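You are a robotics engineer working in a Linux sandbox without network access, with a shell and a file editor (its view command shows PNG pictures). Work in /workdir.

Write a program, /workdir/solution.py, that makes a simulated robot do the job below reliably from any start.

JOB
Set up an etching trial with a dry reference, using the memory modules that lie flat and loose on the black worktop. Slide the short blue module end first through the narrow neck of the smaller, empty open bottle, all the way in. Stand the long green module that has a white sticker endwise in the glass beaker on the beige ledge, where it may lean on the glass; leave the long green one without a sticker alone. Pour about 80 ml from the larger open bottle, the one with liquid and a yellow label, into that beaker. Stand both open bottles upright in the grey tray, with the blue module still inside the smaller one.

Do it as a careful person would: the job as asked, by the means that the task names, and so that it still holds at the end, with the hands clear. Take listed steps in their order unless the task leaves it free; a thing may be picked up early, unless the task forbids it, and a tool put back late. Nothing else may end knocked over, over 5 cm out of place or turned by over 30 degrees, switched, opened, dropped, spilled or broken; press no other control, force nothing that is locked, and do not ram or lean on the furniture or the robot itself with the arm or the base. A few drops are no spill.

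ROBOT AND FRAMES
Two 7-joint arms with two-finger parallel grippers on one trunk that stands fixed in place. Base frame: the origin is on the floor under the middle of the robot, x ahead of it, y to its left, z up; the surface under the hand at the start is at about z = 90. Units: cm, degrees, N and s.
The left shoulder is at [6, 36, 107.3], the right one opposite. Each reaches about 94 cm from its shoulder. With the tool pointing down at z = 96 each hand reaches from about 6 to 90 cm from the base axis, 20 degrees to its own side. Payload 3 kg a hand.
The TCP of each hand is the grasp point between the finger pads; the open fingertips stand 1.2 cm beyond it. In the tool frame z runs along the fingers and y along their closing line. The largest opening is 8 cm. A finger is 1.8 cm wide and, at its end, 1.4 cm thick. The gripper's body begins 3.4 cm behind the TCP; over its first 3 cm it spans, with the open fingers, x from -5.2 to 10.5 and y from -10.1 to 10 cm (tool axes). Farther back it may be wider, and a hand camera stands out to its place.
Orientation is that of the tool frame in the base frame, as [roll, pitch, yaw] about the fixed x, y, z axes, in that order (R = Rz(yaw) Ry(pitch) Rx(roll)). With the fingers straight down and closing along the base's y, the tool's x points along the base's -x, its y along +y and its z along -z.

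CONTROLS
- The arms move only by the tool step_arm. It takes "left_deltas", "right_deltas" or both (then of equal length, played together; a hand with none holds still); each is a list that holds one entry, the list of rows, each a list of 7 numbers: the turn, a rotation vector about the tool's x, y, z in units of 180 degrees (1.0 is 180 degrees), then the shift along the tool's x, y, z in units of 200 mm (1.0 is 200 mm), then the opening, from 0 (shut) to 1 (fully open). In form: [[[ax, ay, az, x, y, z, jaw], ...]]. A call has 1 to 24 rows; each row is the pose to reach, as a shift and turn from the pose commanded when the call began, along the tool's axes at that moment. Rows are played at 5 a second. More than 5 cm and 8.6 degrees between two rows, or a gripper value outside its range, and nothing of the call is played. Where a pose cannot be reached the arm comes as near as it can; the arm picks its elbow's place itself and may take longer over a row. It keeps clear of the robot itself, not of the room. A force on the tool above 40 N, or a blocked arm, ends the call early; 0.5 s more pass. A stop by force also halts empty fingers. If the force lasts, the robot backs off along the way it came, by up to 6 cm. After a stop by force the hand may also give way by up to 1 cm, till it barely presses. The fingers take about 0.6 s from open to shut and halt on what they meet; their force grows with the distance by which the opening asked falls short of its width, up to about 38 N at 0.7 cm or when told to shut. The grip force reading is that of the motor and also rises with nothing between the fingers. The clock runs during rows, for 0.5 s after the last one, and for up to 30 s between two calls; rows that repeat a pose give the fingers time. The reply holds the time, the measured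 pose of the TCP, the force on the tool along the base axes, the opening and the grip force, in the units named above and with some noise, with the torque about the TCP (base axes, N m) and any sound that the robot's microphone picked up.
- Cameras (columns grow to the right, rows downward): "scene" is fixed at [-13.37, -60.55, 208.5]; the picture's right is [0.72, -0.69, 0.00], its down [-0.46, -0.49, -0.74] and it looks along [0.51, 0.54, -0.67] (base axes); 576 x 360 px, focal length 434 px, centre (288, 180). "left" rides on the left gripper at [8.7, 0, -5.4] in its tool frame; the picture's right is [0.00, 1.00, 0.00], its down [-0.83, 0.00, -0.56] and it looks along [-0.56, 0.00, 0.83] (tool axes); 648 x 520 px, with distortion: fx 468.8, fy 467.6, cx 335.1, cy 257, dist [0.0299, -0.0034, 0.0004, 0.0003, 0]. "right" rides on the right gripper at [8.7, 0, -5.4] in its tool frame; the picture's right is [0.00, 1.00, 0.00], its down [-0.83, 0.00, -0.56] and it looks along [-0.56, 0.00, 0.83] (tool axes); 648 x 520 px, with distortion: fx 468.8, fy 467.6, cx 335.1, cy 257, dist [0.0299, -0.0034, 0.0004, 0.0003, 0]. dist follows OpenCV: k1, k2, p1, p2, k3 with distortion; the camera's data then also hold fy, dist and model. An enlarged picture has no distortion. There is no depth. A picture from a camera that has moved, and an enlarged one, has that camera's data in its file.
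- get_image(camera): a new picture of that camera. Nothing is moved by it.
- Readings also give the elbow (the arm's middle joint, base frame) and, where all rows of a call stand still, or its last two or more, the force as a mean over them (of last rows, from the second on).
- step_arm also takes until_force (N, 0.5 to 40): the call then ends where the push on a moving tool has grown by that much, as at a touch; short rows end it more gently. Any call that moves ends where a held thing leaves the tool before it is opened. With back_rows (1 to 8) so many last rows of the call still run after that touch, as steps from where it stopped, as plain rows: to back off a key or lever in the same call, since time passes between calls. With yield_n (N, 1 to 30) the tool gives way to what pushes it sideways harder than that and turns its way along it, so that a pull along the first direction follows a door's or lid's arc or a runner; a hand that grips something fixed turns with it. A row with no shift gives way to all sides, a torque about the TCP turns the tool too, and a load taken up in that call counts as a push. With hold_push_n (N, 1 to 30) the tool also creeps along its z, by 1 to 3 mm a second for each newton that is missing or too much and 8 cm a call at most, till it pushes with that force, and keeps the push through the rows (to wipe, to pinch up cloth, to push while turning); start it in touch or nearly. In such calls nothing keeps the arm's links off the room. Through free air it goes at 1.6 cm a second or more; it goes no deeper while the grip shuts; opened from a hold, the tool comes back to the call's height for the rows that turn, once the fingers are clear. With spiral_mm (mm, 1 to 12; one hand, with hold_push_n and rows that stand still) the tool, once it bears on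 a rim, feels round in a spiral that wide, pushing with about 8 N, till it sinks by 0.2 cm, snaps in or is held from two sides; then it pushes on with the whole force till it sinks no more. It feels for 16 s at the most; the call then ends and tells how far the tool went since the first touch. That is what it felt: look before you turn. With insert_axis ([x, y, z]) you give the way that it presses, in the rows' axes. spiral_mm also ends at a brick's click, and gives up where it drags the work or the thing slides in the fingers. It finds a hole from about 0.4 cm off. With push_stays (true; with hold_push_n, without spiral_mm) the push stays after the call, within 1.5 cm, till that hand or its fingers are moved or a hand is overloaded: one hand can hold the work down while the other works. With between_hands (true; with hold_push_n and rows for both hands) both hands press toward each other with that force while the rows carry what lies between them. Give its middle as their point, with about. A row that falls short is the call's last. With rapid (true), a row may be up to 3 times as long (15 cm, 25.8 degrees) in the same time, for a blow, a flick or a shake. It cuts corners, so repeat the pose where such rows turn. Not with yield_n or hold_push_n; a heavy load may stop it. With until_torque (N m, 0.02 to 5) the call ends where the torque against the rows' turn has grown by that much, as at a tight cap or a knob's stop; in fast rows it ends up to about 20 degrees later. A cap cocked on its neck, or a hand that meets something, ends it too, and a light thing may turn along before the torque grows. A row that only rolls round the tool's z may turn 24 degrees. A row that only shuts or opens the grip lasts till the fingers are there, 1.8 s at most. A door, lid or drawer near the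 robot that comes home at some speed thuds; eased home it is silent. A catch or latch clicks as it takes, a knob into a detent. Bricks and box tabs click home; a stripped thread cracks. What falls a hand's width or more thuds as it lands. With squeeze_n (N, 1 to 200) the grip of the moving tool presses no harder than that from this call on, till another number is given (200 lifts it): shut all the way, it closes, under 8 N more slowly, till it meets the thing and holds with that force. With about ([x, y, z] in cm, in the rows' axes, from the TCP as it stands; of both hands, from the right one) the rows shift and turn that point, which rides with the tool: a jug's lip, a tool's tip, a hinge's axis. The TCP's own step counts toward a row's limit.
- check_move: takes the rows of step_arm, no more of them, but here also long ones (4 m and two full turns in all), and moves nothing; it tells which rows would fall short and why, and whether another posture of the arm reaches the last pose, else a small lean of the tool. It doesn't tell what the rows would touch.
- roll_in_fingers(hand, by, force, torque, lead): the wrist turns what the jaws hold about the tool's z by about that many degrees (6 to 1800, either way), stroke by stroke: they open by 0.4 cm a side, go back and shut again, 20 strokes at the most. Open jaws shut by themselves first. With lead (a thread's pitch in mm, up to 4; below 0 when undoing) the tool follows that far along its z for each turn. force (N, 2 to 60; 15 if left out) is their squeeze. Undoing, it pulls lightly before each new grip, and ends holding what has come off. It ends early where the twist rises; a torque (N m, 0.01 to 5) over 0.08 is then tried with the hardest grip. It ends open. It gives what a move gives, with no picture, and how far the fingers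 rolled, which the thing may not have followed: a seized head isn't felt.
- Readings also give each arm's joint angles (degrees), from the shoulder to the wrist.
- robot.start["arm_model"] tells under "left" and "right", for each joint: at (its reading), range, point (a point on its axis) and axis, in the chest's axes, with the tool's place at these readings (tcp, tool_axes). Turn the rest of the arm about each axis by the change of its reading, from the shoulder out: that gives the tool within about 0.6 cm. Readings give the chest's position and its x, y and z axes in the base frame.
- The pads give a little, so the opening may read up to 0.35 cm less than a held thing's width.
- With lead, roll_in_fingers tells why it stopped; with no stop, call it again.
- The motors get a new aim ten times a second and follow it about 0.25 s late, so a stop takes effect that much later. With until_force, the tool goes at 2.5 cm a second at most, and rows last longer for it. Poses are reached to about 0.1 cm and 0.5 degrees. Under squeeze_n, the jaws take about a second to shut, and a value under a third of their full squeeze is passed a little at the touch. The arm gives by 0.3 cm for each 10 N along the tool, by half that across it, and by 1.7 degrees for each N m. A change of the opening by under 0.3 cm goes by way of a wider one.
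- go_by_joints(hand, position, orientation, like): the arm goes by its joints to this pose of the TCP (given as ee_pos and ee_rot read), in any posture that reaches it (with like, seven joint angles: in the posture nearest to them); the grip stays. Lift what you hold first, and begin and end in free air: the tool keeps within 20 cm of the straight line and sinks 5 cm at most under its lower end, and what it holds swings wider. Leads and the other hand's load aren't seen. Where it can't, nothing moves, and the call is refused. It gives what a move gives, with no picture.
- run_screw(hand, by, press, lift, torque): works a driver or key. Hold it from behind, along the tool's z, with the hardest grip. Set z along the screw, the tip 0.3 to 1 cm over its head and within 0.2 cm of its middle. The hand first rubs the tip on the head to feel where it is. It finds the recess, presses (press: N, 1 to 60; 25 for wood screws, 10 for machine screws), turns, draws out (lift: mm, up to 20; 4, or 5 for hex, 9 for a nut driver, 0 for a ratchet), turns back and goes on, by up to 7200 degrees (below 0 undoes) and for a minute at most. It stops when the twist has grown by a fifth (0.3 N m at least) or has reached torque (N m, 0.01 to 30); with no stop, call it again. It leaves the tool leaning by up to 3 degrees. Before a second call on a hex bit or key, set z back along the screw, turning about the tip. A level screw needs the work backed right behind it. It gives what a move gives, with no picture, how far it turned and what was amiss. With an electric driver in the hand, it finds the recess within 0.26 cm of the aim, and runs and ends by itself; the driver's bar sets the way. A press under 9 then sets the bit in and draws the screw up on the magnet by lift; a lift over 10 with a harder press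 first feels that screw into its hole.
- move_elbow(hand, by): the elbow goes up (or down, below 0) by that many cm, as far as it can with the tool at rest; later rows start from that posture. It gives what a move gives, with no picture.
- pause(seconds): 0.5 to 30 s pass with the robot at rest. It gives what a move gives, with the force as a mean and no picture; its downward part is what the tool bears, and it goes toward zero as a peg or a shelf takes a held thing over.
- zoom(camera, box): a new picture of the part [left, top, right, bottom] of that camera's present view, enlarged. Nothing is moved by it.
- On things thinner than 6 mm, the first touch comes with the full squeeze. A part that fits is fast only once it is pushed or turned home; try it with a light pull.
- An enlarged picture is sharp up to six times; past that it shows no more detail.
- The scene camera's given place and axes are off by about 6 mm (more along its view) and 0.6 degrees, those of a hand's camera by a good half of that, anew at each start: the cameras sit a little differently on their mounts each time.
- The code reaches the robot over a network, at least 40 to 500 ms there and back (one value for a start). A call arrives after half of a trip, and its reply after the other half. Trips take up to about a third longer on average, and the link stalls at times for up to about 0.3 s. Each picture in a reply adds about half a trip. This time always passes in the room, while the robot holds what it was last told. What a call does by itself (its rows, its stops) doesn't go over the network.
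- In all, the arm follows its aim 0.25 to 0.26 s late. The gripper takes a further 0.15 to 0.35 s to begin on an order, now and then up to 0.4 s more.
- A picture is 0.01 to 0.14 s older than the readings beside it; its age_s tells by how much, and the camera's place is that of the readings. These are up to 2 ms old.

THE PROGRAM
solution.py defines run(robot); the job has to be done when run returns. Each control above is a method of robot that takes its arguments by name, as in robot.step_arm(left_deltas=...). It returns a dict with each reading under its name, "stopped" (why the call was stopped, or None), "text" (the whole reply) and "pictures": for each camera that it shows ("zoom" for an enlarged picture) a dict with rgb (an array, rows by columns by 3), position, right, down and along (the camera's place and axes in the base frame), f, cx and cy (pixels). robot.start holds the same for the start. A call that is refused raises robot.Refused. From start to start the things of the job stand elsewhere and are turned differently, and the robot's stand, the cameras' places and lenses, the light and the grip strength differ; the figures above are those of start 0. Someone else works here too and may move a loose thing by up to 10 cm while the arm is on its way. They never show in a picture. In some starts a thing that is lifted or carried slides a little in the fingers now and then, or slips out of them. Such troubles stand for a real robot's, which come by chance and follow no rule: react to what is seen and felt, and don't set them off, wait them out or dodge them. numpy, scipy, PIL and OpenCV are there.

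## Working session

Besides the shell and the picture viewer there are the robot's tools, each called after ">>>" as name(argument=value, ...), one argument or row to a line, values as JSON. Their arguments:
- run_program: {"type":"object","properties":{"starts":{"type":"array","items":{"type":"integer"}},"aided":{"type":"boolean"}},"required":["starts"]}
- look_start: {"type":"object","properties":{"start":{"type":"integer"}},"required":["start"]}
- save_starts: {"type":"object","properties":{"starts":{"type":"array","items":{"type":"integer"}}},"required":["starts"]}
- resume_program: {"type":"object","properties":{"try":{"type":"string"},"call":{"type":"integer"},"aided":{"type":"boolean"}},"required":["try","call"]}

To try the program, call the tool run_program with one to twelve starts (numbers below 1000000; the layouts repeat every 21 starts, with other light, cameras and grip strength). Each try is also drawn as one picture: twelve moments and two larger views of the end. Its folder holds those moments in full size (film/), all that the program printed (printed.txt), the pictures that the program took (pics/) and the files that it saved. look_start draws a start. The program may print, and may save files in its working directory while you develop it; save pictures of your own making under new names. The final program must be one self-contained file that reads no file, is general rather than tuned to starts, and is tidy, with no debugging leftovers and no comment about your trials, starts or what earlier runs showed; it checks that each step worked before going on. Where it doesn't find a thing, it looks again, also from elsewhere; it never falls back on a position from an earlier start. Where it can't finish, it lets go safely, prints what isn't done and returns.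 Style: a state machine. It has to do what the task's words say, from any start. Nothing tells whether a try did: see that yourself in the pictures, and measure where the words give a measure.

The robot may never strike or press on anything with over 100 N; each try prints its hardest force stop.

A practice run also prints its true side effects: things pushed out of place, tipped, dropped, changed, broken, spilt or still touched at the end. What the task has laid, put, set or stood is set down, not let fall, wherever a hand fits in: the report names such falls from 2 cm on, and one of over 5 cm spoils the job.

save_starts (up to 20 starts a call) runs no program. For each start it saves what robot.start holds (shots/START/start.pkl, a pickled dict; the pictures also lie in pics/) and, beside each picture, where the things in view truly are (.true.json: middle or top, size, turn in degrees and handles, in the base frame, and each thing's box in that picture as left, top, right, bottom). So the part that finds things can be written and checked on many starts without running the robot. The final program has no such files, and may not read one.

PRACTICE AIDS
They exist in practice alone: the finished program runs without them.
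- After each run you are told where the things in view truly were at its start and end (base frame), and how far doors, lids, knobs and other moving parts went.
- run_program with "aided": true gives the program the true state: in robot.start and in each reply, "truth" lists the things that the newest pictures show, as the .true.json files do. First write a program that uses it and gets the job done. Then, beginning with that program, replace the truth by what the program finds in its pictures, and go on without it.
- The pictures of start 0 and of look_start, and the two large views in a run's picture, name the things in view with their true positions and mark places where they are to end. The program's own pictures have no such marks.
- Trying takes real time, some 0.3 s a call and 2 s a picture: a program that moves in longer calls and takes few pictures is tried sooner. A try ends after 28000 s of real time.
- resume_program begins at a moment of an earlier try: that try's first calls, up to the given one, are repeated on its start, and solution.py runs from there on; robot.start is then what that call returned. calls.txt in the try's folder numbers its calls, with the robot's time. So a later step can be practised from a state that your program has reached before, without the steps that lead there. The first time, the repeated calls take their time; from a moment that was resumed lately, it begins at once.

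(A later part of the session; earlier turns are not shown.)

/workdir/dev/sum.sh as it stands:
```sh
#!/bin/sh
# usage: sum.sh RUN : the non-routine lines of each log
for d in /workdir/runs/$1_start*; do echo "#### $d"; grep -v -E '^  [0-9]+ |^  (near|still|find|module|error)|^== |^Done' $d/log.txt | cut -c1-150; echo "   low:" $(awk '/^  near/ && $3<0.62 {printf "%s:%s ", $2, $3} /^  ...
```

>>> run_program(
  starts=[231,239,125,214,311,313,316,318,320,322],
  aided=true,
)

```text
start 231: the program ran to its end; ended at 619 s after 220 calls; force stops 0; side effects: none; picture: runs/026_start231/film.png
truly, at the start (base frame, cm): laptop memory module middle [68.6, -5.7, 90.5], turned 72.0 degrees; sample bottle top [60.2, -25.4, 90.4], turned -2.0 degrees; column stand middle [98.9, 21.9, 118.0], turned -90.0 degrees; memory module middle [70.1, -4.0, 90.2], turned -99.0 degrees; beaker top [58.4, 2.9, 90.4], turned -142.0 degrees; etchant bottle middle [48.7, 22.3, 96.8], turned 178.0 degrees; lab beaker middle [58.5, 3.0, 94.7], turned -142.0 degrees; laptop tray middle [39.4, -18.2, 91.6], turned 82.0 degrees; sample bottle middle [60.2, -25.4, 94.7], turned -2.0 degrees; luer socket middle [82.1, 5.3, 114.5], turned -91.0 degrees; luer collar middle [82.1, 5.5, 113.6], turned -91.0 degrees; thick silicone tubing middle [82.7, 7.4, 108.7]; bluish PTFE tubing middle [82.9, 16.7, 105.7]; white vent plug middle [80.8, 19.8, 103.4], turned -90.0 degrees; bluish PTFE tubing middle [81.9, 26.5, 105.7]; thin PTFE tubing middle [89.6, 16.3, 116.0]
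truly, at the end (base frame, cm): laptop memory module middle [38.8, -23.2, 94.2], turned 92.0 degrees; sample bottle top [38.9, -22.9, 90.8], turned -1.0 degrees; column stand middle [98.9, 21.9, 118.0], turned -90.0 degrees; memory module middle [59.2, 2.8, 96.3], turned -12.0 degrees; beaker top [58.4, 2.9, 90.4], turned -142.0 degrees; etchant bottle middle [40.2, -14.3, 97.2], turned 138.0 degrees; lab beaker middle [58.5, 3.0, 94.7], turned -142.0 degrees; laptop tray middle [39.4, -18.2, 91.6], turned 82.0 degrees; sample bottle middle [38.9, -22.9, 95.1], turned -1.0 degrees; pump plug middle [55.7, -47.7, 107.0], turned -90.0 degrees
truly, parts that move: pump speed dial turns from 0 (shut) to 270 (open) degrees: 129.6 at the start, 129.6 to 129.6 on the way, 129.6 at the end; white tube clamp turns from 0 (shut) to 60 (open) degrees: -0 at the start, -0 to -0 on the way, -0 at the end; pump rotor turns from 0 (shut) to 360 (open) degrees: -0 at the start, -0 to -0 on the way, -0 at the end; tube clamp catch slides from 0 (shut) to 5 (open) mm: -0 at the start, -0 to -0 on the way, -0 at the end; pump power switch turns from -14 (shut) to 14 (open) degrees: 14 at the start, 14 to 14 on the way, 14 at the end; zero key slides from 0 (shut) to 2 (open) mm: -0 at the start, -0 to -0 on the way, -0 at the end

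start 239: the program ran to its end; ended at 598 s after 207 calls; force stops 0; side effects: none; picture: runs/026_start239/film.png
truly, at the start (base frame, cm): laptop memory module middle [63.6, -0.7, 90.5], turned 72.0 degrees; sample bottle top [44.9, -19.2, 90.4], turned 54.0 degrees; column stand middle [93.9, 26.9, 118.0], turned -90.0 degrees; memory module middle [65.1, 1.0, 90.2], turned -99.0 degrees; beaker top [51.7, 2.7, 90.4], turned -80.0 degrees; etchant bottle middle [37.7, 37.9, 96.8], turned -134.0 degrees; lab beaker middle [51.7, 2.9, 94.7], turned -80.0 degrees; laptop tray middle [36.0, 9.3, 91.6], turned -85.0 degrees; sample bottle middle [44.9, -19.2, 94.7], turned 54.0 degrees; bluish PTFE tubing middle [76.9, 31.5, 105.7]; white vent plug middle [75.8, 24.8, 103.4], turned -90.0 degrees; luer collar middle [79.6, 29.6, 108.0], turned -150.0 degrees; bluish PTFE tubing middle [77.9, 21.7, 105.7]; luer socket middle [80.1, 28.7, 108.1], turned -150.0 degrees; white vent plug middle [75.0, 30.0, 101.4], turned -90.0 degrees; luer socket middle [79.5, 19.4, 107.0], turned -145.0 degrees
truly, at the end (base frame, cm): laptop memory module middle [36.5, 5.3, 94.2], turned -111.0 degrees; sample bottle top [36.4, 5.0, 90.8], turned 33.0 degrees; column stand middle [93.9, 26.9, 118.0], turned -90.0 degrees; memory module middle [52.4, 2.4, 96.3], turned -21.0 degrees; beaker top [51.7, 2.7, 90.4], turned -80.0 degrees; etchant bottle middle [35.5, 12.6, 97.2], turned 162.0 degrees; lab beaker middle [51.7, 2.9, 94.7], turned -80.0 degrees; laptop tray middle [36.0, 9.3, 91.6], turned -85.0 degrees; sample bottle middle [36.4, 5.0, 95.1], turned 33.0 degrees; thin PTFE tubing middle [84.6, 21.3, 116.0]; luer collar middle [80.4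, 16.2, 107.8], turned -145.0 degrees; blue ported cap middle [76.6, 24.2, 97.6], turned -90.0 degrees; pump plug middle [50.7, -42.7, 107.0], turned -90.0 degrees; thin PTFE tubing middle [88.8, 27.1, 117.0]; blue ported cap middle [76.3, 30.0, 96.6], turned -90.0 degrees; memory module middle [68.8, 29.1, 93.3], turned -116.0 degrees
truly, parts that move: pump speed dial turns from 0 (shut) to 270 (open) degrees: 129.6 at the start, 129.6 to 129.6 on the way, 129.6 at the end; white tube clamp turns from 0 (shut) to 60 (open) degrees: -0 at the start, -0 to -0 on the way, -0 at the end; tube clamp catch slides from 0 (shut) to 5 (open) mm: -0 at the start, -0 to -0 on the way, -0 at the end; pump rotor turns from 0 (shut) to 360 (open) degrees: -0 at the start, -0 to -0 on the way, -0 at the end; pump power switch turns from -14 (shut) to 14 (open) degrees: 14 at the start, 14 to 14 on the way, 14 at the end

start 125: the program ran to its end; ended at 640 s after 245 calls; force stops 0; side effects: none; picture: runs/026_start125/film.png
truly, at the start (base frame, cm): laptop memory module middle [58.6, -10.7, 90.5], turned 72.0 degrees; sample bottle top [42.4, -30.0, 90.4], turned 13.0 degrees; column stand middle [88.9, 16.9, 118.0], turned -90.0 degrees; memory module middle [60.1, -9.0, 90.2], turned -99.0 degrees; beaker top [45.8, 8.9, 90.4], turned 147.0 degrees; etchant bottle middle [27.1, 28.7, 96.8], turned 129.0 degrees; lab beaker middle [45.9, 8.8, 94.7], turned 147.0 degrees; laptop tray middle [29.5, -1.7, 91.6], turned -98.0 degrees; sample bottle middle [42.4, -30.0, 94.7], turned 13.0 degrees; luer collar middle [74.6, 19.6, 108.0], turned -150.0 degrees; luer socket middle [75.1, 18.7, 108.1], turned -150.0 degrees; bluish PTFE tubing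 middle [71.9, 21.5, 105.7]; thin PTFE tubing middle [79.6, 11.3, 116.0]; thin PTFE tubing middle [83.8, 17.1, 117.0]; bluish PTFE tubing middle [72.9, 11.7, 105.7]; white vent plug middle [70.8, 14.8, 103.4], turned -90.0 degrees
truly, at the end (base frame, cm): laptop memory module middle [28.4, -6.0, 94.3], turned -178.0 degrees; sample bottle top [28.7, -6.2, 90.8], turned 13.0 degrees; column stand middle [88.9, 16.9, 118.0], turned -90.0 degrees; memory module middle [46.7, 8.8, 96.3], turned 2.0 degrees; beaker top [45.8, 8.9, 90.4], turned 147.0 degrees; etchant bottle middle [29.6, 2.3, 97.2], turned 57.0 degrees; lab beaker middle [45.9, 8.8, 94.7], turned 147.0 degrees; laptop tray middle [29.5, -1.7, 91.6], turned -98.0 degrees; sample bottle middle [28.7, -6.2, 95.1], turned 13.0 degrees; pump plug middle [45.7, -52.7, 107.0], turned -90.0 degrees
truly, parts that move: pump speed dial turns from 0 (shut) to 270 (open) degrees: 129.6 at the start, 129.6 to 129.6 on the way, 129.6 at the end; pump power switch turns from -14 (shut) to 14 (open) degrees: 14 at the start, 14 to 14 on the way, 14 at the end; max key slides from 0 (shut) to 2 (open) mm: -0 at the start, -0 to -0 on the way, -0 at the end; white tube clamp turns from 0 (shut) to 60 (open) degrees: -0 at the start, -0 to -0 on the way, -0 at the end; tube clamp catch slides from 0 (shut) to 5 (open) mm: -0 at the start, -0 to -0 on the way, -0 at the end; pump rotor turns from 0 (shut) to 360 (open) degrees: -0 at the start, -0 to -0 on the way, -0 at the end; zero key slides from 0 (shut) to 2 (open) mm: -0 at the start, -0 to -0 on the way, -0 at the end; reverse key slides from 0 (shut) to 2 (open) mm: -0 at the start, -0 to -0 on the way, -0 at the end

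start 214: the program ran to its end; ended at 701 s after 213 calls; force stops 0; side effects: none; picture: runs/026_start214/film.png
truly, at the start (base frame, cm): laptop memory module middle [58.6, -20.7, 90.5], turned 72.0 degrees; sample bottle top [42.4, -19.4, 90.4], turned 66.0 degrees; column stand middle [88.9, 6.9, 118.0], turned -90.0 degrees; memory module middle [60.1, -19.0, 90.2], turned -99.0 degrees; beaker top [48.5, 6.5, 90.4], turned -59.0 degrees; etchant bottle middle [27.7, 16.7, 96.8], turned 82.0 degrees; lab beaker middle [48.4, 6.7, 94.7], turned -59.0 degrees; laptop tray middle [29.6, -10.0, 91.6], turned -84.0 degrees; sample bottle middle [42.4, -19.4, 94.7], turned 66.0 degrees; luer socket middle [75.7, -24.1, 110.2], turned -86.0 degrees; luer collar middle [75.6, -24.6, 109.2], turned -86.0 degrees; thin PTFE tubing middle [74.5, -16.9, 115.4]; pump speed dial middle [79.1, -25.5, 108.0], turned to 129.6 degrees (shut 0.0, open 270.0); bluish PTFE tubing middle [71.9, 11.5, 105.7]; thick silicone tubing middle [74.6, -28.0, 102.3]; luer collar middle [74.6, 9.6, 108.0], turned -150.0 degrees
truly, at the end (base frame, cm): laptop memory module middle [30.2, -14.2, 94.3], turned 8.0 degrees; sample bottle top [29.9, -14.1, 90.8], turned 67.0 degrees; column stand middle [88.9, 6.9, 118.0], turned -90.0 degrees; memory module middle [49.3, 6.5, 96.3], turned 1.0 degrees; beaker top [48.5, 6.5, 90.4], turned -59.0 degrees; etchant bottle middle [29.9, -5.9, 97.2], turned 17.0 degrees; lab beaker middle [48.4, 6.6, 94.7], turned -59.0 degrees; laptop tray middle [29.6, -10.0, 91.6], turned -84.0 degrees; sample bottle middle [29.9, -14.1, 95.1], turned 67.0 degrees; pump plug middle [45.7, -62.7, 107.0], turned -90.0 degrees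; pump speed dial middle [79.1, -25.5, 108.0], turned to 129.6 degrees (shut 0.0, open 270.0)
truly, parts that move: pump speed dial turns from 0 (shut) to 270 (open) degrees: 129.6 at the start, 129.6 to 129.6 on the way, 129.6 at the end; pump power switch turns from -14 (shut) to 14 (open) degrees: 14 at the start, 14 to 14 on the way, 14 at the end; max key slides from 0 (shut) to 2 (open) mm: -0 at the start, -0 to -0 on the way, -0 at the end; white tube clamp turns from 0 (shut) to 60 (open) degrees: -0 at the start, -0 to -0 on the way, -0 at the end; tube clamp catch slides from 0 (shut) to 5 (open) mm: -0 at the start, -0 to -0 on the way, -0 at the end; hood light switch turns from -14 (shut) to 14 (open) degrees: 14 at the start, 14 to 14 on the way, 14 at the end; fan switch turns from -14 (shut) to 14 (open) degrees: 14 at the start, 14 to 14 on the way, 14 at the end

start 311: the program ran to its end; ended at 532 s after 200 calls; force stops 0; side effects: none; picture: runs/026_start311/film.png
truly, at the start (base frame, cm): laptop memory module middle [63.6, -0.7, 90.5], turned 72.0 degrees; sample bottle top [54.0, -26.2, 90.4], turned -106.0 degrees; column stand middle [93.9, 26.9, 118.0], turned -90.0 degrees; memory module middle [65.1, 1.0, 90.2], turned -99.0 degrees; beaker top [54.5, 35.4, 90.4], turned -134.0 degrees; etchant bottle middle [43.7, 28.7, 96.8], turned 170.0 degrees; lab beaker middle [54.6, 35.5, 94.7], turned -134.0 degrees; laptop tray middle [35.2, 6.9, 91.6], turned 17.0 degrees; sample bottle middle [54.0, -26.2, 94.7], turned -106.0 degrees; pump plug middle [50.7, -42.7, 107.0], turned -90.0 degrees; luer collar middle [80.6, -4.7, 109.2], turned -86.0 degrees; white vent plug middle [75.8, 24.8, 103.4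], turned -90.0 degrees; bluish PTFE tubing middle [76.9, 31.5, 105.7]; bluish PTFE tubing middle [77.9, 21.7, 105.7]; white vent plug middle [75.0, 30.0, 101.4], turned -90.0 degrees; thick silicone tubing middle [77.7, 12.4, 108.7]
truly, at the end (base frame, cm): laptop memory module middle [39.6, 8.7, 94.2], turned -91.0 degrees; sample bottle top [39.6, 8.3, 90.8], turned -107.0 degrees; column stand middle [93.9, 26.9, 118.0], turned -90.0 degrees; memory module middle [55.0, 34.8, 96.3], turned -45.0 degrees; beaker top [54.5, 35.3, 90.4], turned -134.0 degrees; etchant bottle middle [31.7, 6.0, 97.2], turned 126.0 degrees; lab beaker middle [54.6, 35.5, 94.7], turned -134.0 degrees; laptop tray middle [35.2, 6.9, 91.6], turned 17.0 degrees; sample bottle middle [39.6, 8.3, 95.1], turned -107.0 degrees; blue ported cap middle [76.7, 24.1, 97.6], turned -90.0 degrees; pump plug middle [50.7, -42.7, 107.0], turned -90.0 degrees; blue ported cap middle [76.4, 30.0, 96.6], turned -90.0 degrees; memory module middle [68.8, 29.0, 93.3], turned -116.0 degrees
truly, parts that move: white tube clamp turns from 0 (shut) to 60 (open) degrees: -0 at the start, -0 to -0 on the way, -0 at the end; pump rotor turns from 0 (shut) to 360 (open) degrees: -0 at the start, -0 to -0 on the way, -0 at the end; tube clamp catch slides from 0 (shut) to 5 (open) mm: -0 at the start, -0 to -0 on the way, -0 at the end

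start 313: the program ran to its end; ended at 319 s after 149 calls; force stops 0; side effects: laptop memory is still touched; laptop memory was dropped, not set down; picture: runs/026_start313/film.png
truly, at the start (base frame, cm): laptop memory module middle [63.6, -5.7, 90.5], turned 72.0 degrees; sample bottle top [42.1, -29.9, 90.4], turned -13.0 degrees; column stand middle [93.9, 21.9, 118.0], turned -90.0 degrees; memory module middle [65.1, -4.0, 90.2], turned -99.0 degrees; beaker top [52.4, 4.1, 90.4], turned 64.0 degrees; etchant bottle middle [46.1, 19.8, 96.8], turned -98.0 degrees; lab beaker middle [52.3, 3.9, 94.7], turned 64.0 degrees; laptop tray middle [33.7, -4.1, 91.6], turned 95.0 degrees; sample bottle middle [42.1, -29.9, 94.7], turned -13.0 degrees; luer socket middle [77.1, 5.2, 114.5], turned -91.0 degrees; luer collar middle [77.1, 5.5, 113.6], turned -91.0 degrees; pump plug middle [50.7, -47.7, 107.0], turned -90.0 degrees; thick silicone tubing middle [77.7, 7.4, 108.7]; thin PTFE tubing middle [79.5, -1.9, 115.4]; luer collar middle [76.8, 5.9, 105.6], turned -84.0 degrees; luer socket middle [76.3, 5.7, 104.8], turned -84.0 degrees
truly, at the end (base frame, cm): laptop memory module middle [14.1, -29.1, 74.2], turned -46.0 degrees; sample bottle top [42.1, -29.9, 90.4], turned -13.0 degrees; column stand middle [93.9, 21.9, 118.0], turned -90.0 degrees; memory module middle [65.0, -4.0, 90.2], turned -98.0 degrees; etchant bottle middle [46.1, 19.8, 96.8], turned -98.0 degrees; lab beaker middle [52.3, 3.9, 94.7], turned 64.0 degrees; laptop tray middle [33.7, -4.1, 91.6], turned 95.0 degrees; sample bottle middle [42.1, -29.9, 94.7], turned -13.0 degrees; pump plug middle [50.7, -47.7, 107.0], turned -90.0 degrees
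truly, parts that move: pump speed dial turns from 0 (shut) to 270 (open) degrees: 129.6 at the start, 129.6 to 129.6 on the way, 129.6 at the end; white tube clamp turns from 0 (shut) to 60 (open) degrees: -0 at the start, -0 to -0 on the way, -0 at the end; pump rotor turns from 0 (shut) to 360 (open) degrees: -0 at the start, -0 to -0 on the way, -0 at the end; tube clamp catch slides from 0 (shut) to 5 (open) mm: -0 at the start, -0 to -0 on the way, -0 at the end

start 316: the program ran to its end; ended at 611 s after 218 calls; force stops 0; side effects: none; picture: runs/026_start316/film.png
truly, at the start (base frame, cm): laptop memory module middle [58.6, -10.7, 90.5], turned 72.0 degrees; column stand middle [88.9, 16.9, 118.0], turned -90.0 degrees; memory module middle [60.1, -9.0, 90.2], turned -99.0 degrees; beaker top [44.8, 18.8, 90.4], turned -91.0 degrees; etchant bottle middle [31.7, 20.1, 96.8], turned -165.0 degrees; lab beaker middle [44.8, 19.0, 94.7], turned -91.0 degrees; laptop tray middle [27.8, 0.8, 91.6], turned 89.0 degrees; sample bottle middle [35.1, -22.0, 94.7], turned 43.0 degrees; thin PTFE tubing middle [74.5, -6.9, 115.4]; luer socket middle [75.7, -14.1, 110.2], turned -86.0 degrees; luer collar middle [75.6, -14.7, 109.2], turned -86.0 degrees; luer socket middle [72.1, 0.2, 114.5], turned -91.0 degrees; luer collar middle [72.1, 0.5, 113.6], turned -91.0 degrees; pump speed dial middle [79.1, -15.5, 108.0], turned to 129.6 degrees (shut 0.0, open 270.0); thick silicone tubing middle [74.6, -18.0, 102.3]; pump power switch middle [78.5, -15.7, 104.7], turned to 14.0 degrees (shut -14.0, open 14.0)
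truly, at the end (base frame, cm): laptop memory module middle [27.8, -4.2, 94.2], turned 134.0 degrees; sample bottle top [27.5, -3.9, 90.8], turned 43.0 degrees; column stand middle [88.9, 16.9, 118.0], turned -90.0 degrees; memory module middle [45.5, 19.2, 96.2], turned 30.0 degrees; beaker top [44.8, 18.8, 90.4], turned -91.0 degrees; etchant bottle middle [27.9, 4.4, 97.2], turned 165.0 degrees; lab beaker middle [44.8, 19.0, 94.7], turned -91.0 degrees; laptop tray middle [27.8, 0.8, 91.6], turned 89.0 degrees; sample bottle middle [27.5, -3.9, 95.1], turned 43.0 degrees; pump plug middle [45.7, -52.7, 107.0], turned -90.0 degrees
truly, parts that move: pump speed dial turns from 0 (shut) to 270 (open) degrees: 129.6 at the start, 129.6 to 129.6 on the way, 129.6 at the end; pump power switch turns from -14 (shut) to 14 (open) degrees: 14 at the start, 14 to 14 on the way, 14 at the end; white tube clamp turns from 0 (shut) to 60 (open) degrees: -0 at the start, -0 to -0 on the way, -0 at the end; pump rotor turns from 0 (shut) to 360 (open) degrees: -0 at the start, -0 to -0 on the way, -0 at the end; tube clamp catch slides from 0 (shut) to 5 (open) mm: -0 at the start, -0 to -0 on the way, -0 at the end

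start 318: the program ran to its end; ended at 1294 s after 544 calls; force stops 0; side effects: sample bottle tipped; sample bottle was dropped, not set down; picture: runs/026_start318/film.png
truly, at the start (base frame, cm): laptop memory module middle [58.6, -5.7, 90.5], turned 72.0 degrees; sample bottle top [42.4, -27.1, 90.4], turned 135.0 degrees; column stand middle [88.9, 21.9, 118.0], turned -90.0 degrees; memory module middle [60.1, -4.0, 90.2], turned -99.0 degrees; beaker top [41.9, -2.9, 90.4], turned 177.0 degrees; etchant bottle middle [40.7, 20.9, 96.8], turned -13.0 degrees; lab beaker middle [42.1, -2.9, 94.7], turned 177.0 degrees; laptop tray middle [27.4, -6.9, 91.6], turned 87.0 degrees; sample bottle middle [42.4, -27.1, 94.7], turned 135.0 degrees; pump plug middle [45.7, -47.7, 107.0], turned -90.0 degrees; luer socket middle [72.1, 5.2, 114.5], turned -91.0 degrees; luer collar middle [72.1, 5.5, 113.6], turned -91.0 degrees; thick silicone tubing middle [72.7, 7.4, 108.7]; thin PTFE tubing middle [74.5, -1.9, 115.4]; thin PTFE tubing middle [79.6, 16.3, 116.0]; luer collar middle [71.8, 5.9, 105.6], turned -84.0 degrees
truly, at the end (base frame, cm): sample bottle top [37.9, -29.3, 92.8], turned 118.0 degrees; column stand middle [88.9, 21.9, 118.0], turned -90.0 degrees; memory module middle [42.6, -3.3, 96.3], turned -30.0 degrees; beaker top [41.9, -2.9, 90.4], turned 177.0 degrees; etchant bottle middle [27.1, -10.3, 97.2], turned -135.0 degrees; lab beaker middle [42.1, -2.9, 94.7], turned 177.0 degrees; laptop tray middle [27.4, -6.9, 91.6], turned 87.0 degrees; sample bottle middle [34.1, -31.3, 92.7], turned 118.0 degrees; pump plug middle [45.7, -47.7, 107.0], turned -90.0 degrees
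truly, parts that move: pump speed dial turns from 0 (shut) to 270 (open) degrees: 129.6 at the start, 129.6 to 129.6 on the way, 129.6 at the end; white tube clamp turns from 0 (shut) to 60 (open) degrees: -0 at the start, -0 to -0 on the way, -0 at the end; pump rotor turns from 0 (shut) to 360 (open) degrees: -0 at the start, -0 to -0 on the way, -0 at the end; tube clamp catch slides from 0 (shut) to 5 (open) mm: -0 at the start, -0 to -0 on the way, -0 at the end; pump power switch turns from -14 (shut) to 14 (open) degrees: 14 at the start, 14 to 14 on the way, 14 at the end; max key slides from 0 (shut) to 2 (open) mm: -0 at the start, -0 to -0 on the way, -0 at the end; stirrer speed dial turns from 0 (shut) to 270 (open) degrees: 0 at the start, 0 to 0 on the way, 0 at the end; run key slides from 0 (shut) to 2 (open) mm: -0 at the start, -0 to -0 on the way, -0 at the end

start 320: the program ran to its end; ended at 693 s after 211 calls; force stops 0; side effects: none; picture: runs/026_start320/film.png
truly, at the start (base frame, cm): laptop memory module middle [63.6, -0.7, 90.5], turned 72.0 degrees; column stand middle [93.9, 26.9, 118.0], turned -90.0 degrees; memory module middle [65.1, 1.0, 90.2], turned -99.0 degrees; etchant bottle middle [39.5, 36.6, 96.8], turned -114.0 degrees; lab beaker middle [50.0, 7.7, 94.7], turned -131.0 degrees; laptop tray middle [35.2, 15.9, 91.6], turned -86.0 degrees; sample bottle middle [37.8, -15.8, 94.7], turned -35.0 degrees; bluish PTFE tubing middle [76.9, 31.5, 105.7]; luer collar middle [79.6, 29.6, 108.0], turned -150.0 degrees; thin PTFE tubing middle [79.5, 3.1, 115.4]; luer socket middle [80.1, 28.7, 108.1], turned -150.0 degrees; white vent plug middle [75.8, 24.8, 103.4], turned -90.0 degrees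; white vent plug middle [75.0, 30.0, 101.4], turned -90.0 degrees; bluish PTFE tubing middle [77.9, 21.7, 105.7]; luer socket middle [80.7, -4.1, 110.2], turned -86.0 degrees; pump plug middle [50.7, -42.7, 107.0], turned -90.0 degrees
truly, at the end (base frame, cm): laptop memory module middle [35.7, 11.0, 94.2], turned 90.0 degrees; sample bottle top [35.7, 11.3, 90.8], turned -36.0 degrees; column stand middle [93.9, 26.9, 118.0], turned -90.0 degrees; memory module middle [50.7, 7.5, 96.3], turned -10.0 degrees; etchant bottle middle [34.8, 19.6, 97.2], turned 171.0 degrees; lab beaker middle [50.0, 7.7, 94.7], turned -131.0 degrees; laptop tray middle [35.2, 15.9, 91.6], turned -86.0 degrees; sample bottle middle [35.7, 11.3, 95.1], turned -36.0 degrees; blue ported cap middle [76.7, 24.1, 97.6], turned -90.0 degrees; pump plug middle [50.7, -42.7, 107.0], turned -90.0 degrees; blue ported cap middle [76.4, 30.0, 96.6], turned -90.0 degrees; memory module middle [68.8, 29.0, 93.3], turned -116.0 degrees
truly, parts that move: white tube clamp turns from 0 (shut) to 60 (open) degrees: -0 at the start, -0 to -0 on the way, -0 at the end; pump speed dial turns from 0 (shut) to 270 (open) degrees: 129.6 at the start, 129.6 to 129.6 on the way, 129.6 at the end; tube clamp catch slides from 0 (shut) to 5 (open) mm: -0 at the start, -0 to -0 on the way, -0 at the end; pump rotor turns from 0 (shut) to 360 (open) degrees: -0 at the start, -0 to -0 on the way, -0 at the end; zero key slides from 0 (shut) to 2 (open) mm: -0 at the start, -0 to -0 on the way, -0 at the end; reverse key slides from 0 (shut) to 2 (open) mm: -0 at the start, -0 to -0 on the way, -0 at the end; pump power switch turns from -14 (shut) to 14 (open) degrees: 14 at the start, 14 to 14 on the way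, 14 at the end

start 322: the program ran to its end; ended at 703 s after 237 calls; force stops 0; side effects: none; picture: runs/026_start322/film.png
truly, at the start (base frame, cm): laptop memory module middle [63.6, -5.7, 90.5], turned 72.0 degrees; column stand middle [93.9, 21.9, 118.0], turned -90.0 degrees; memory module middle [65.1, -4.0, 90.2], turned -99.0 degrees; beaker top [53.5, 15.5, 90.4], turned 1.0 degrees; etchant bottle middle [42.7, 24.6, 96.8], turned -7.0 degrees; lab beaker middle [53.3, 15.5, 94.7], turned 1.0 degrees; laptop tray middle [40.9, 6.1, 91.6], turned 93.0 degrees; sample bottle middle [54.6, -20.0, 94.7], turned -32.0 degrees; luer collar middle [80.6, -9.6, 109.2], turned -86.0 degrees; thick silicone tubing middle [79.6, -13.0, 102.3]; thin PTFE tubing middle [79.5, -1.9, 115.4]; pump cord middle [72.8, -27.2, 91.8]; pump power switch middle [83.5, -10.7, 104.7], turned to 14.0 degrees (shut -14.0, open 14.0); thick silicone tubing middle [75.4, -6.8, 96.9]; luer socket middle [77.1, 5.3, 114.5], turned -91.0 degrees; luer collar middle [77.1, 5.5, 113.6], turned -91.0 degrees
truly, at the end (base frame, cm): laptop memory module middle [41.2, 1.5, 94.2], turned -89.0 degrees; column stand middle [93.9, 21.9, 118.0], turned -90.0 degrees; memory module middle [54.3, 15.5, 96.2], turned 1.0 degrees; beaker top [53.5, 15.5, 90.4], turned 1.0 degrees; etchant bottle middle [40.4, 10.5, 97.2], turned -151.0 degrees; lab beaker middle [53.3, 15.5, 94.7], turned 1.0 degrees; laptop tray middle [40.9, 6.1, 91.6], turned 93.0 degrees; sample bottle middle [41.4, 1.4, 95.1], turned -32.0 degrees; pump plug middle [50.7, -47.7, 107.0], turned -90.0 degrees; blue ported cap middle [76.6, 19.2, 97.6], turned -90.0 degrees; memory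 module middle [68.8, 24.1, 93.3], turned -116.0 degrees
truly, parts that move: pump power switch turns from -14 (shut) to 14 (open) degrees: 14 at the start, 14 to 14 on the way, 14 at the end; white tube clamp turns from 0 (shut) to 60 (open) degrees: -0 at the start, -0 to -0 on the way, -0 at the end; tube clamp catch slides from 0 (shut) to 5 (open) mm: -0 at the start, -0 to -0 on the way, -0 at the end; pump speed dial turns from 0 (shut) to 270 (open) degrees: 129.6 at the start, 129.6 to 129.6 on the way, 129.6 at the end; reverse key slides from 0 (shut) to 2 (open) mm: -0 at the start, -0 to -0 on the way, -0 at the end; zero key slides from 0 (shut) to 2 (open) mm: -0 at the start, -0 to -0 on the way, -0 at the end; run key slides from 0 (shut) to 2 (open) mm: -0 at the start, -0 to -0 on the way, -0 at the end; max key slides from 0 (shut) to 2 (open) mm: -0 at the start, -0 to -0 on the way, -0 at the end
```

```bash
cd /workdir; dev/sum.sh 026; grep -h held runs/026_start*/log.txt | awk '{print $2}' | sort | uniq -c | head -8
```

```text
#### /workdir/runs/026_start125
INSERT: the sample is not where it was
  held 0.76 [0.01 0.02 0.03]
  held 0.76 [0.01 0.02 0.03]
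  held 0.77 [0.01 0.02 0.03]
  held 0.76 [0.01 0.02 0.06]
  held 0.80 [0.02 0.03 0.05]
At 86.5 degrees 40 ml have been poured.
  held 0.81 [-0.02  0.02  0.03]
At 91.1 degrees 81 ml have been poured.
  held 0.77 [ 0.1  -0.01  0.03]
  held 0.78 [ 0.09 -0.01  0.01]
  held 0.65 [0.04 0.05 0.11]
  held 0.72 [0.07 0.02 0.05]
  REFUSED go_by_joints right [ 26.8 -37.4 132.1] [-60. -41.  -2. 158.  87. 149.   8.] it found no way there; nothing moved
  REFUSED go_by_joints right [ 26.8 -37.4 132.1] [-60. -41.  -2. 158.  87. 149.   8.] it found no way there; nothing moved
STOW: the tray is not where it was
  POSTURE [158. -11.  22.  77. -45. 160. -23.] [ 89. -39.  54.  84. -32. 139. -57.]
The job is done.
END real 1591
   low: neck:0.36 neck:0.60 neck:0.59 module:0.79 module:0.61 tray:0.46
#### /workdir/runs/026_start214
  held 0.87 [ 0.07 -0.02  0.09]
  held 0.87 [ 0.07 -0.02  0.09]
  held 0.74 [ 0.05 -0.04  0.11]
  held 0.70 [ 0.04 -0.04  0.12]
  held 0.82 [ 0.1  -0.03  0.09]
At 86.5 degrees 38 ml have been poured.
  held 0.82 [ 0.07 -0.02  0.09]
At 91.3 degrees 74 ml have been poured.
  held 0.81 [ 0.06 -0.02  0.08]
At 92.0 degrees 76 ml have been poured.
  held 0.68 [-0.   -0.05  0.14]
  held 0.67 [ 0.52 -0.07  0.09]
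  held 0.71 [ 0.58 -0.02 -0.02]
  held 0.71 [ 0.58 -0.02 -0.02]
  held 0.65 [ 0.58 -0.02 -0.  ]
The job is done.
END real 1851
   low: module:0.81 tray:0.52 tray:0.54 tray:0.53
#### /workdir/runs/026_start231
  held 0.78 [ 0.28  0.07 -0.14]
  held 0.78 [ 0.28  0.07 -0.14]
  held 0.69 [ 0.27  0.06 -0.14]
  held 0.70 [ 0.28  0.06 -0.15]
  held 0.71 [ 0.31  0.06 -0.11]
At 86.5 degrees 29 ml have been poured.
  held 0.78 [ 0.31  0.06 -0.13]
At 91.7 degrees 78 ml have been poured.
  held 0.53 [ 0.69  0.05 -0.36]
  held 0.43 [1.12 0.02 0.24]
STOW: the large bottle is not seen where it should sit in the fingers
The job is done.
END real 1415
   low: module:0.83
#### /workdir/runs/026_start239
  held 0.75 [-0.04  0.07  0.13]
  held 0.75 [-0.03  0.07  0.13]
  held 0.76 [-0.03  0.06  0.13]
  held 0.80 [-0.02  0.06  0.13]
  held 0.80 [0.2  0.04 0.16]
  held 0.75 [0.22 0.03 0.15]
  held 0.69 [0.25 0.06 0.06]
At 86.5 degrees 35 ml have been poured.
  held 0.70 [0.25 0.06 0.08]
At 91.6 degrees 79 ml have been poured.
  held 0.72 [0.23 0.04 0.14]
  held 0.71 [0.21 0.01 0.2 ]
  held 0.80 [0.24 0.06 0.09]
The job is done.
END real 1440
   low: module:0.75
#### /workdir/runs/026_start311
  held 0.81 [-0.02  0.07  0.06]
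  held 0.81 [-0.03  0.07  0.05]
  held 0.63 [-0.16 -0.08  0.32]
  held 0.91 [-0.43  0.04 -0.  ]
At 86.5 degrees 36 ml have been poured.
  held 0.89 [-0.41  0.04 -0.  ]
At 91.6 degrees 76 ml have been poured.
  held 0.67 [-0.42  0.02  0.02]
  held 0.80 [-0.45  0.03  0.  ]
  held 0.82 [-0.4   0.05 -0.03]
The job is done.
END real 1380
   low: beaker:0.59
#### /workdir/runs/026_start313
INSERT: the sample is not where it was
INSERT: the sample is not where it was
INSERT: the sample is not where it was
INSERT: the sample is not where it was
INSERT: the sample is not where it was
INSERT: the left arm stopped: stopped in row 3 (left hand): the held thing left the tool; the commanded pose is now the measured one
The blue module is not seen standing in the sample.
SURVEY: the blue was not found
Not done: the blue module into the small bottle; the green module into the beaker; 80 ml into the beaker; the large bottle into the tray; the small bo
END real 764
   low: module:0.63 neck:0.48 neck:0.44 neck:0.36 neck:0.20 neck:0.00 neck:0.00 module:0.00 module:0.45 module:0.41 module:0.48
#### /workdir/runs/026_start316
  held 0.83 [-0.04  0.01  0.13]
  held 0.83 [-0.04  0.01  0.13]
  held 0.85 [-0.04  0.01  0.14]
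  held 0.83 [-0.03  0.01  0.15]
At 86.5 degrees 33 ml have been poured.
  held 0.82 [-0.05  0.01  0.13]
At 91.7 degrees 81 ml have been poured.
  held 0.83 [-0.08  0.    0.15]
  held 0.83 [-0.08 -0.    0.16]
  held 0.85 [-0.08  0.    0.16]
STOW: the tray is not where it was
The job is done.
END real 1439
   low: module:0.62 module:0.79 tray:0.61
#### /workdir/runs/026_start318
  held 0.76 [0.08 0.07 0.04]
  held 0.76 [0.08 0.07 0.04]
  held 0.77 [0.06 0.06 0.07]
  held 0.86 [0.09 0.07 0.07]
At 86.5 degrees 34 ml have been poured.
  held 0.80 [0.1  0.07 0.08]
At 91.7 degrees 73 ml have been poured.
  held 0.83 [0.1  0.07 0.08]
At 92.4 degrees 84 ml have been poured.
  held 0.72 [0.06 0.07 0.08]
  held 0.66 [0.06 0.07 0.04]
  held 0.68 [0.04 0.09 0.11]
  held 0.61 [0.04 0.07 0.1 ]
STOW: the right arm stopped: stopped in row 14 (right hand): the held thing left the tool; the commanded pose is now the measured one
SURVEY: the sample was not found
SURVEY: the sample was not found
SURVEY: the sample was not found
SURVEY: the sample was not found
SURVEY: the sample was not found
SURVEY: the sample was not found
Not done: the small bottle into the tray
END real 2622
   low: module:0.81 module:0.58
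#### /workdir/runs/026_start320
  held 0.83 [-0.01 -0.04  0.04]
  held 0.83 [-0.01 -0.04  0.04]
  held 0.84 [-0.01 -0.04  0.03]
  held 0.75 [-0.02 -0.04  0.05]
  held 0.70 [-0.02 -0.04  0.03]
  held 0.70 [ 0.   -0.05  0.04]
At 86.5 degrees 44 ml have been poured.
  held 0.79 [ 0.01 -0.06  0.04]
At 90.6 degrees 72 ml have been poured.
  held 0.82 [ 0.01 -0.05  0.05]
At 91.5 degrees 81 ml have been poured.
  held 0.67 [-0.03 -0.05  0.04]
  held 0.68 [-0.02 -0.04  0.02]
  held 0.78 [-0.02 -0.05  0.03]
The job is done.
END real 1651
   low:
#### /workdir/runs/026_start322
  held 0.75 [-0.08 -0.03 -0.02]
  held 0.75 [-0.08 -0.03 -0.02]
  held 0.79 [ 0.21 -0.03 -0.12]
  held 0.79 [ 0.22 -0.04 -0.12]
  held 0.80 [ 0.22 -0.03 -0.11]
  held 0.85 [ 0.23 -0.03 -0.11]
At 86.5 degrees 39 ml have been poured.
  held 0.84 [ 0.22 -0.03 -0.11]
At 91.2 degrees 75 ml have been poured.
  held 0.73 [ 0.21 -0.03 -0.11]
  held 0.78 [ 0.19 -0.02 -0.08]
  held 0.73 [ 0.21 -0.03 -0.1 ]
  held 0.72 [ 0.57 -0.03 -0.13]
  held 0.74 [ 0.58 -0.02 -0.14]
  held 0.77 [ 0.59 -0.03 -0.14]
The job is done.
END real 1597
   low: module:0.75
      1 0.43
      1 0.53
      1 0.61
      1 0.63
      2 0.65
      1 0.66
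      3 0.67
      3 0.68
```

```bash
cd /workdir; sed -n '/== pick_module/,$p' runs/026_start313/log.txt | cut -c1-210 | head -90
```

```text
== pick_module real 64
  15 go_b l  t 25.6  [45.82, 47.95, 128.96] F [0.1, 0.3, -1.1] open 8.02 q [8, -10, -22, 94, -2, 116, -5] dev 1 
  16 go_b l  t 27.3  [33.08, 68.16, 127.32] F [0.3, 0.2, 0.1] open 8.02 q [0, -32, -36, 113, -18, 94, -32] dev 1 
  17 go_b r  t 31.2  [21.45, 8.84, 132.81] F [0.3, 0.0, 1.2] open 7.98 q [82, 19, -42, 73, 65, 148, 21] dev 2 
  18 go_b r  t 33.7  [23.32, 1.16, 142.68] F [-0.5, -0.2, 0.1] open 7.98 q [90, -9, -40, 79, 39, 124, 34] dev 4 
  19 go_b r  t 35.4  [28.2, -11.41, 153.94] F [-0.6, 0.1, -0.4] open 7.98 q [84, -36, -28, 85, 16, 101, 46] dev 4 
  20 go_b r  t 37.2  [46.33, -40.88, 167.01] F [1.0, 0.3, 0.2] open 7.98 q [61, -31, -45, 65, 15, 82, 24] dev 1 
  21 go_b r  t 39.0  [27.27, -74.5, 178.95] F [-0.3, 0.1, -0.8] open 7.98 q [37, -28, -60, 45, 12, 65, 3] dev 1 
  22 go_b r  t 40.9  [38.25, -73.5, 153.72] F [-0.4, -0.2, 0.0] open 7.98 q [17, -29, -48, 79, -1, 79, 29] dev 2 
  23 go_b r  t 42.8  [33.02, -68.14, 127.33] F [0.1, 0.0, -0.3] open 7.98 q [2, -32, -37, 113, -18, 94, 58] dev 0 
  24 go_b l  t 47.6  [60.15, 33.65, 129.14] F [-0.5, 0.7, -1.2] open 8.02 q [24, 0, -17, 86, -10, 95, -56] dev 8 
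  25 go_b l  t 49.4  [62.89, 2.19, 119.72] F [-0.1, -0.3, 0.5] open 8.02 q [50, 27, -21, 64, -7, 96, -62] dev 2 
  26 go_b l  t 51.2  [62.82, -8.17, 107.19] F [-0.4, -0.1, -0.8] open 8.02 q [62, 52, -32, 48, -8, 97, -71] dev 3 
  27 get_image left
  near blue 0.94 [-0.78 -0.03 -0.38]
  28 step l  t 54.9  [61.91, -8.35, 94.24] F [-0.6, 0.8, -0.5] open 4.62 q [64, 53, -29, 65, -10, 81, -63]  
  29 get_image left
  near blue 0.99 [-0.05 -0.05 -0.3 ]
  30 step l  t 57.0  [62.11, -8.38, 91.91] F [-1.1, 0.9, 6.4] open 4.62 q [65, 56, -30, 64, -8, 81, -63]  
  31 step l {'until_force': 2.0} t 58.4 STOP stopped in row 3 (left hand): the force on the tool changed by as much as was asked; the commanded pose now lies on the row's line, as far along as the tool got [62.
  32 step l  t 60.2  [62.09, -8.4, 91.93] F [0.1, 0.1, 2.7] open 2.88 q [65, 55, -30, 65, -8, 80, -63]  
  33 step l  t 62.1  [62.07, -8.39, 93.93] F [-0.5, -0.3, -0.4] open 2.88 q [65, 54, -30, 64, -9, 82, -64]  
  34 get_image left
  module 0.63 [-0.16 -0.2   1.42] [ 1.03 22.37 -0.28]
== insert real 128
  35 step l  t 66.1  [62.09, -8.53, 109.13] F [0.0, 0.1, -0.1] open 2.88 q [61, 52, -30, 45, -11, 100, -71]  
  36 go_b l  t 68.8  [54.34, -21.57, 115.3] F [0.4, 0.2, 0.0] open 2.88 q [53, 33, -14, 65, 35, 77, -92] dev 5 
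  37 go_b l  t 70.7  [47.95, -28.64, 118.97] F [-0.7, -0.2, 0.6] open 2.88 q [52, 24, -4, 84, 72, 56, -107] dev 2 
  38 go_b l  t 72.4  [42.42, -27.88, 115.8] F [1.3, -0.4, 0.1] open 2.88 q [51, 14, 6, 104, 108, 34, -122] dev 1 
  39 step l  t 74.2  [42.4, -28.06, 107.91] F [-0.3, -0.3, -0.2] open 2.88 q [50, 20, 7, 106, 117, 38, -134]  
  40 get_image left
  module 0.98 [ 0.73 -0.41 -1.27] [ -0.83 -23.46  -0.07]
  error [-0.99  0.38  1.05] 23.550523099119733
  41 step l {'until_force': 4} t 77.8  [42.73, -27.49, 106.65] F [-0.5, -0.4, 0.1] open 2.88 q [56, 20, 3, 104, 76, 24, -95]  
  42 get_image left
  module 0.98 [-0.17  0.02  0.14] [-1.    2.1   0.09]
  near neck 0.48 [-0.9  -1.5  -0.04]
  error [ 0.06 -0.86 -1.59] 2.2279712395225975
  43 step l {'until_force': 4} t 80.0  [41.92, -28.97, 106.58] F [0.2, -0.3, -0.6] open 2.88 q [56, 21, 5, 103, 80, 23, -98]  
  44 get_image left
  module 0.97 [-0.01  0.01  0.02] [-0.35  0.01 -0.03]
  near neck 0.44 [-0.1  -0.7  -0.02]
INSERT: the sample is not where it was
== recover real 168
  45 step l  t 82.1  [42.02, -29.03, 112.38] F [0.9, 0.5, 0.8] open 2.88 q [57, 17, 3, 102, 71, 25, -87]  
== survey real 171
  46 go_b r  t 84.8  [35.84, -45.08, 122.04] F [-0.5, -0.2, 0.8] open 7.98 q [-19, -34, -22, 136, 38, 102, 49] dev 0 
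  47 get_image right
  still sample 0.87 1.73
  48 zoom right
  find sample 0.87 0.93 [ 42.1  -29.98]
== insert real 184
  49 go_b r  t 88.9  [33.01, -68.2, 127.27] F [0.3, -0.1, -0.3] open 7.98 q [-22, -26, -21, 113, -9, 91, 94] dev 1 
  50 go_b l  t 90.7  [43.75, -28.22, 112.38] F [0.3, -0.4, -0.5] open 2.88 q [47, 25, 4, 88, 62, 60, -98] dev 0 
  51 step l  t 92.1  [44.02, -28.18, 108.43] F [0.6, 0.1, -0.8] open 2.88 q [47, 27, 4, 90, 63, 58, -102]  
  52 get_image left
  module 0.96 [ 0.04 -0.01 -0.13] [-0.12 -0.57  0.12]
  error [-1.81 -0.13 -0.  ] 0.6951769321097497
  53 step l {'until_force': 4} t 94.3  [43.83, -28.12, 106.62] F [-0.1, 0.8, -0.3] open 2.88 q [47, 28, 5, 90, 63, 56, -104]  
  54 get_image left
  module 0.96 [-0.03  0.01  0.01] [-0.02 -0.08 -0.03]
  near neck 0.36 [-1.5  -1.5   0.01]
INSERT: the sample is not where it was
== recover real 204
  55 step l  t 96.4  [43.77, -28.03, 112.3] F [-0.1, 0.3, -0.6] open 2.88 q [47, 25, 4, 88, 60, 59, -98]  
== survey real 207
  56 go_b r  t 99.0  [36.71, -43.54, 122.07] F [-0.1, 1.1, -0.5] open 7.98 q [-21, -34, -18, 137, 41, 102, 49] dev 0 
  57 get_image right
  still sample 0.86 0.02
== insert real 215
  58 go_b r  t 101.8  [32.99, -68.23, 127.26] F [0.4, -0.2, -0.1] open 7.98 q [-23, -26, -21, 113, -9, 91, 94] dev 1 
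  59 go_b l  t 105.3  [44.24, -30.71, 122.1] F [0.0, -0.5, -0.9] open 2.88 q [78, 17, -19, 96, 17, 18, -28] dev 1 
  60 go_b l  t 108.1  [40.83, -27.78, 112.39] F [-0.5, -0.3, 0.1] open 2.88 q [108, 22, -53, 113, -29, 1, 50] dev 1 
  61 step l  t 109.5  [40.88, -27.75, 108.42] F [-0.1, 0.1, -0.8] open 2.88 q [109, 27, -55, 114, -28, -5, 53]  
  62 get_image left
  module 1.00 [-0.33  0.06  0.13] [-0.19  0.96 -0.07]
  error [-1.48 -0.13 -0.05] 0.7071975608989106
  63 step l {'until_force': 4} t 111.5  [40.73, -27.83, 107.05] F [0.2, -0.1, -0.3] open 2.88 q [110, 30, -57, 115, -27, -8, 55]  
  64 get_image left
  module 1.00 [-0.08  0.02  0.02] [-0.07  0.04  0.01]
  near neck 0.20 [ 1.15 -1.5   0.01]
INSERT: the sample is not where it was
== recover real 241
  65 step l  t 113.5  [40.59, -27.91, 112.8] F [-0.7, -0.8, -0.1] open 2.88 q [111, 23, -56, 113, -28, 0, 51]  
== survey real 244
  66 go_b r  t 116.3  [36.7, -43.55, 122.09] F [-1.3, -0.6, 1.2] open 7.98 q [-22, -34, -18, 137, 41, 102, 49] dev 0 
  67 get_image right
  still sample 0.88 0.05
== insert real 253
  68 go_b r  t 119.1  [33.0, -68.17, 127.27] F [-1.5, 0.7, 0.2] open 7.98 q [-22, -26, -21, 113, -9, 91, 94] dev 1 
```

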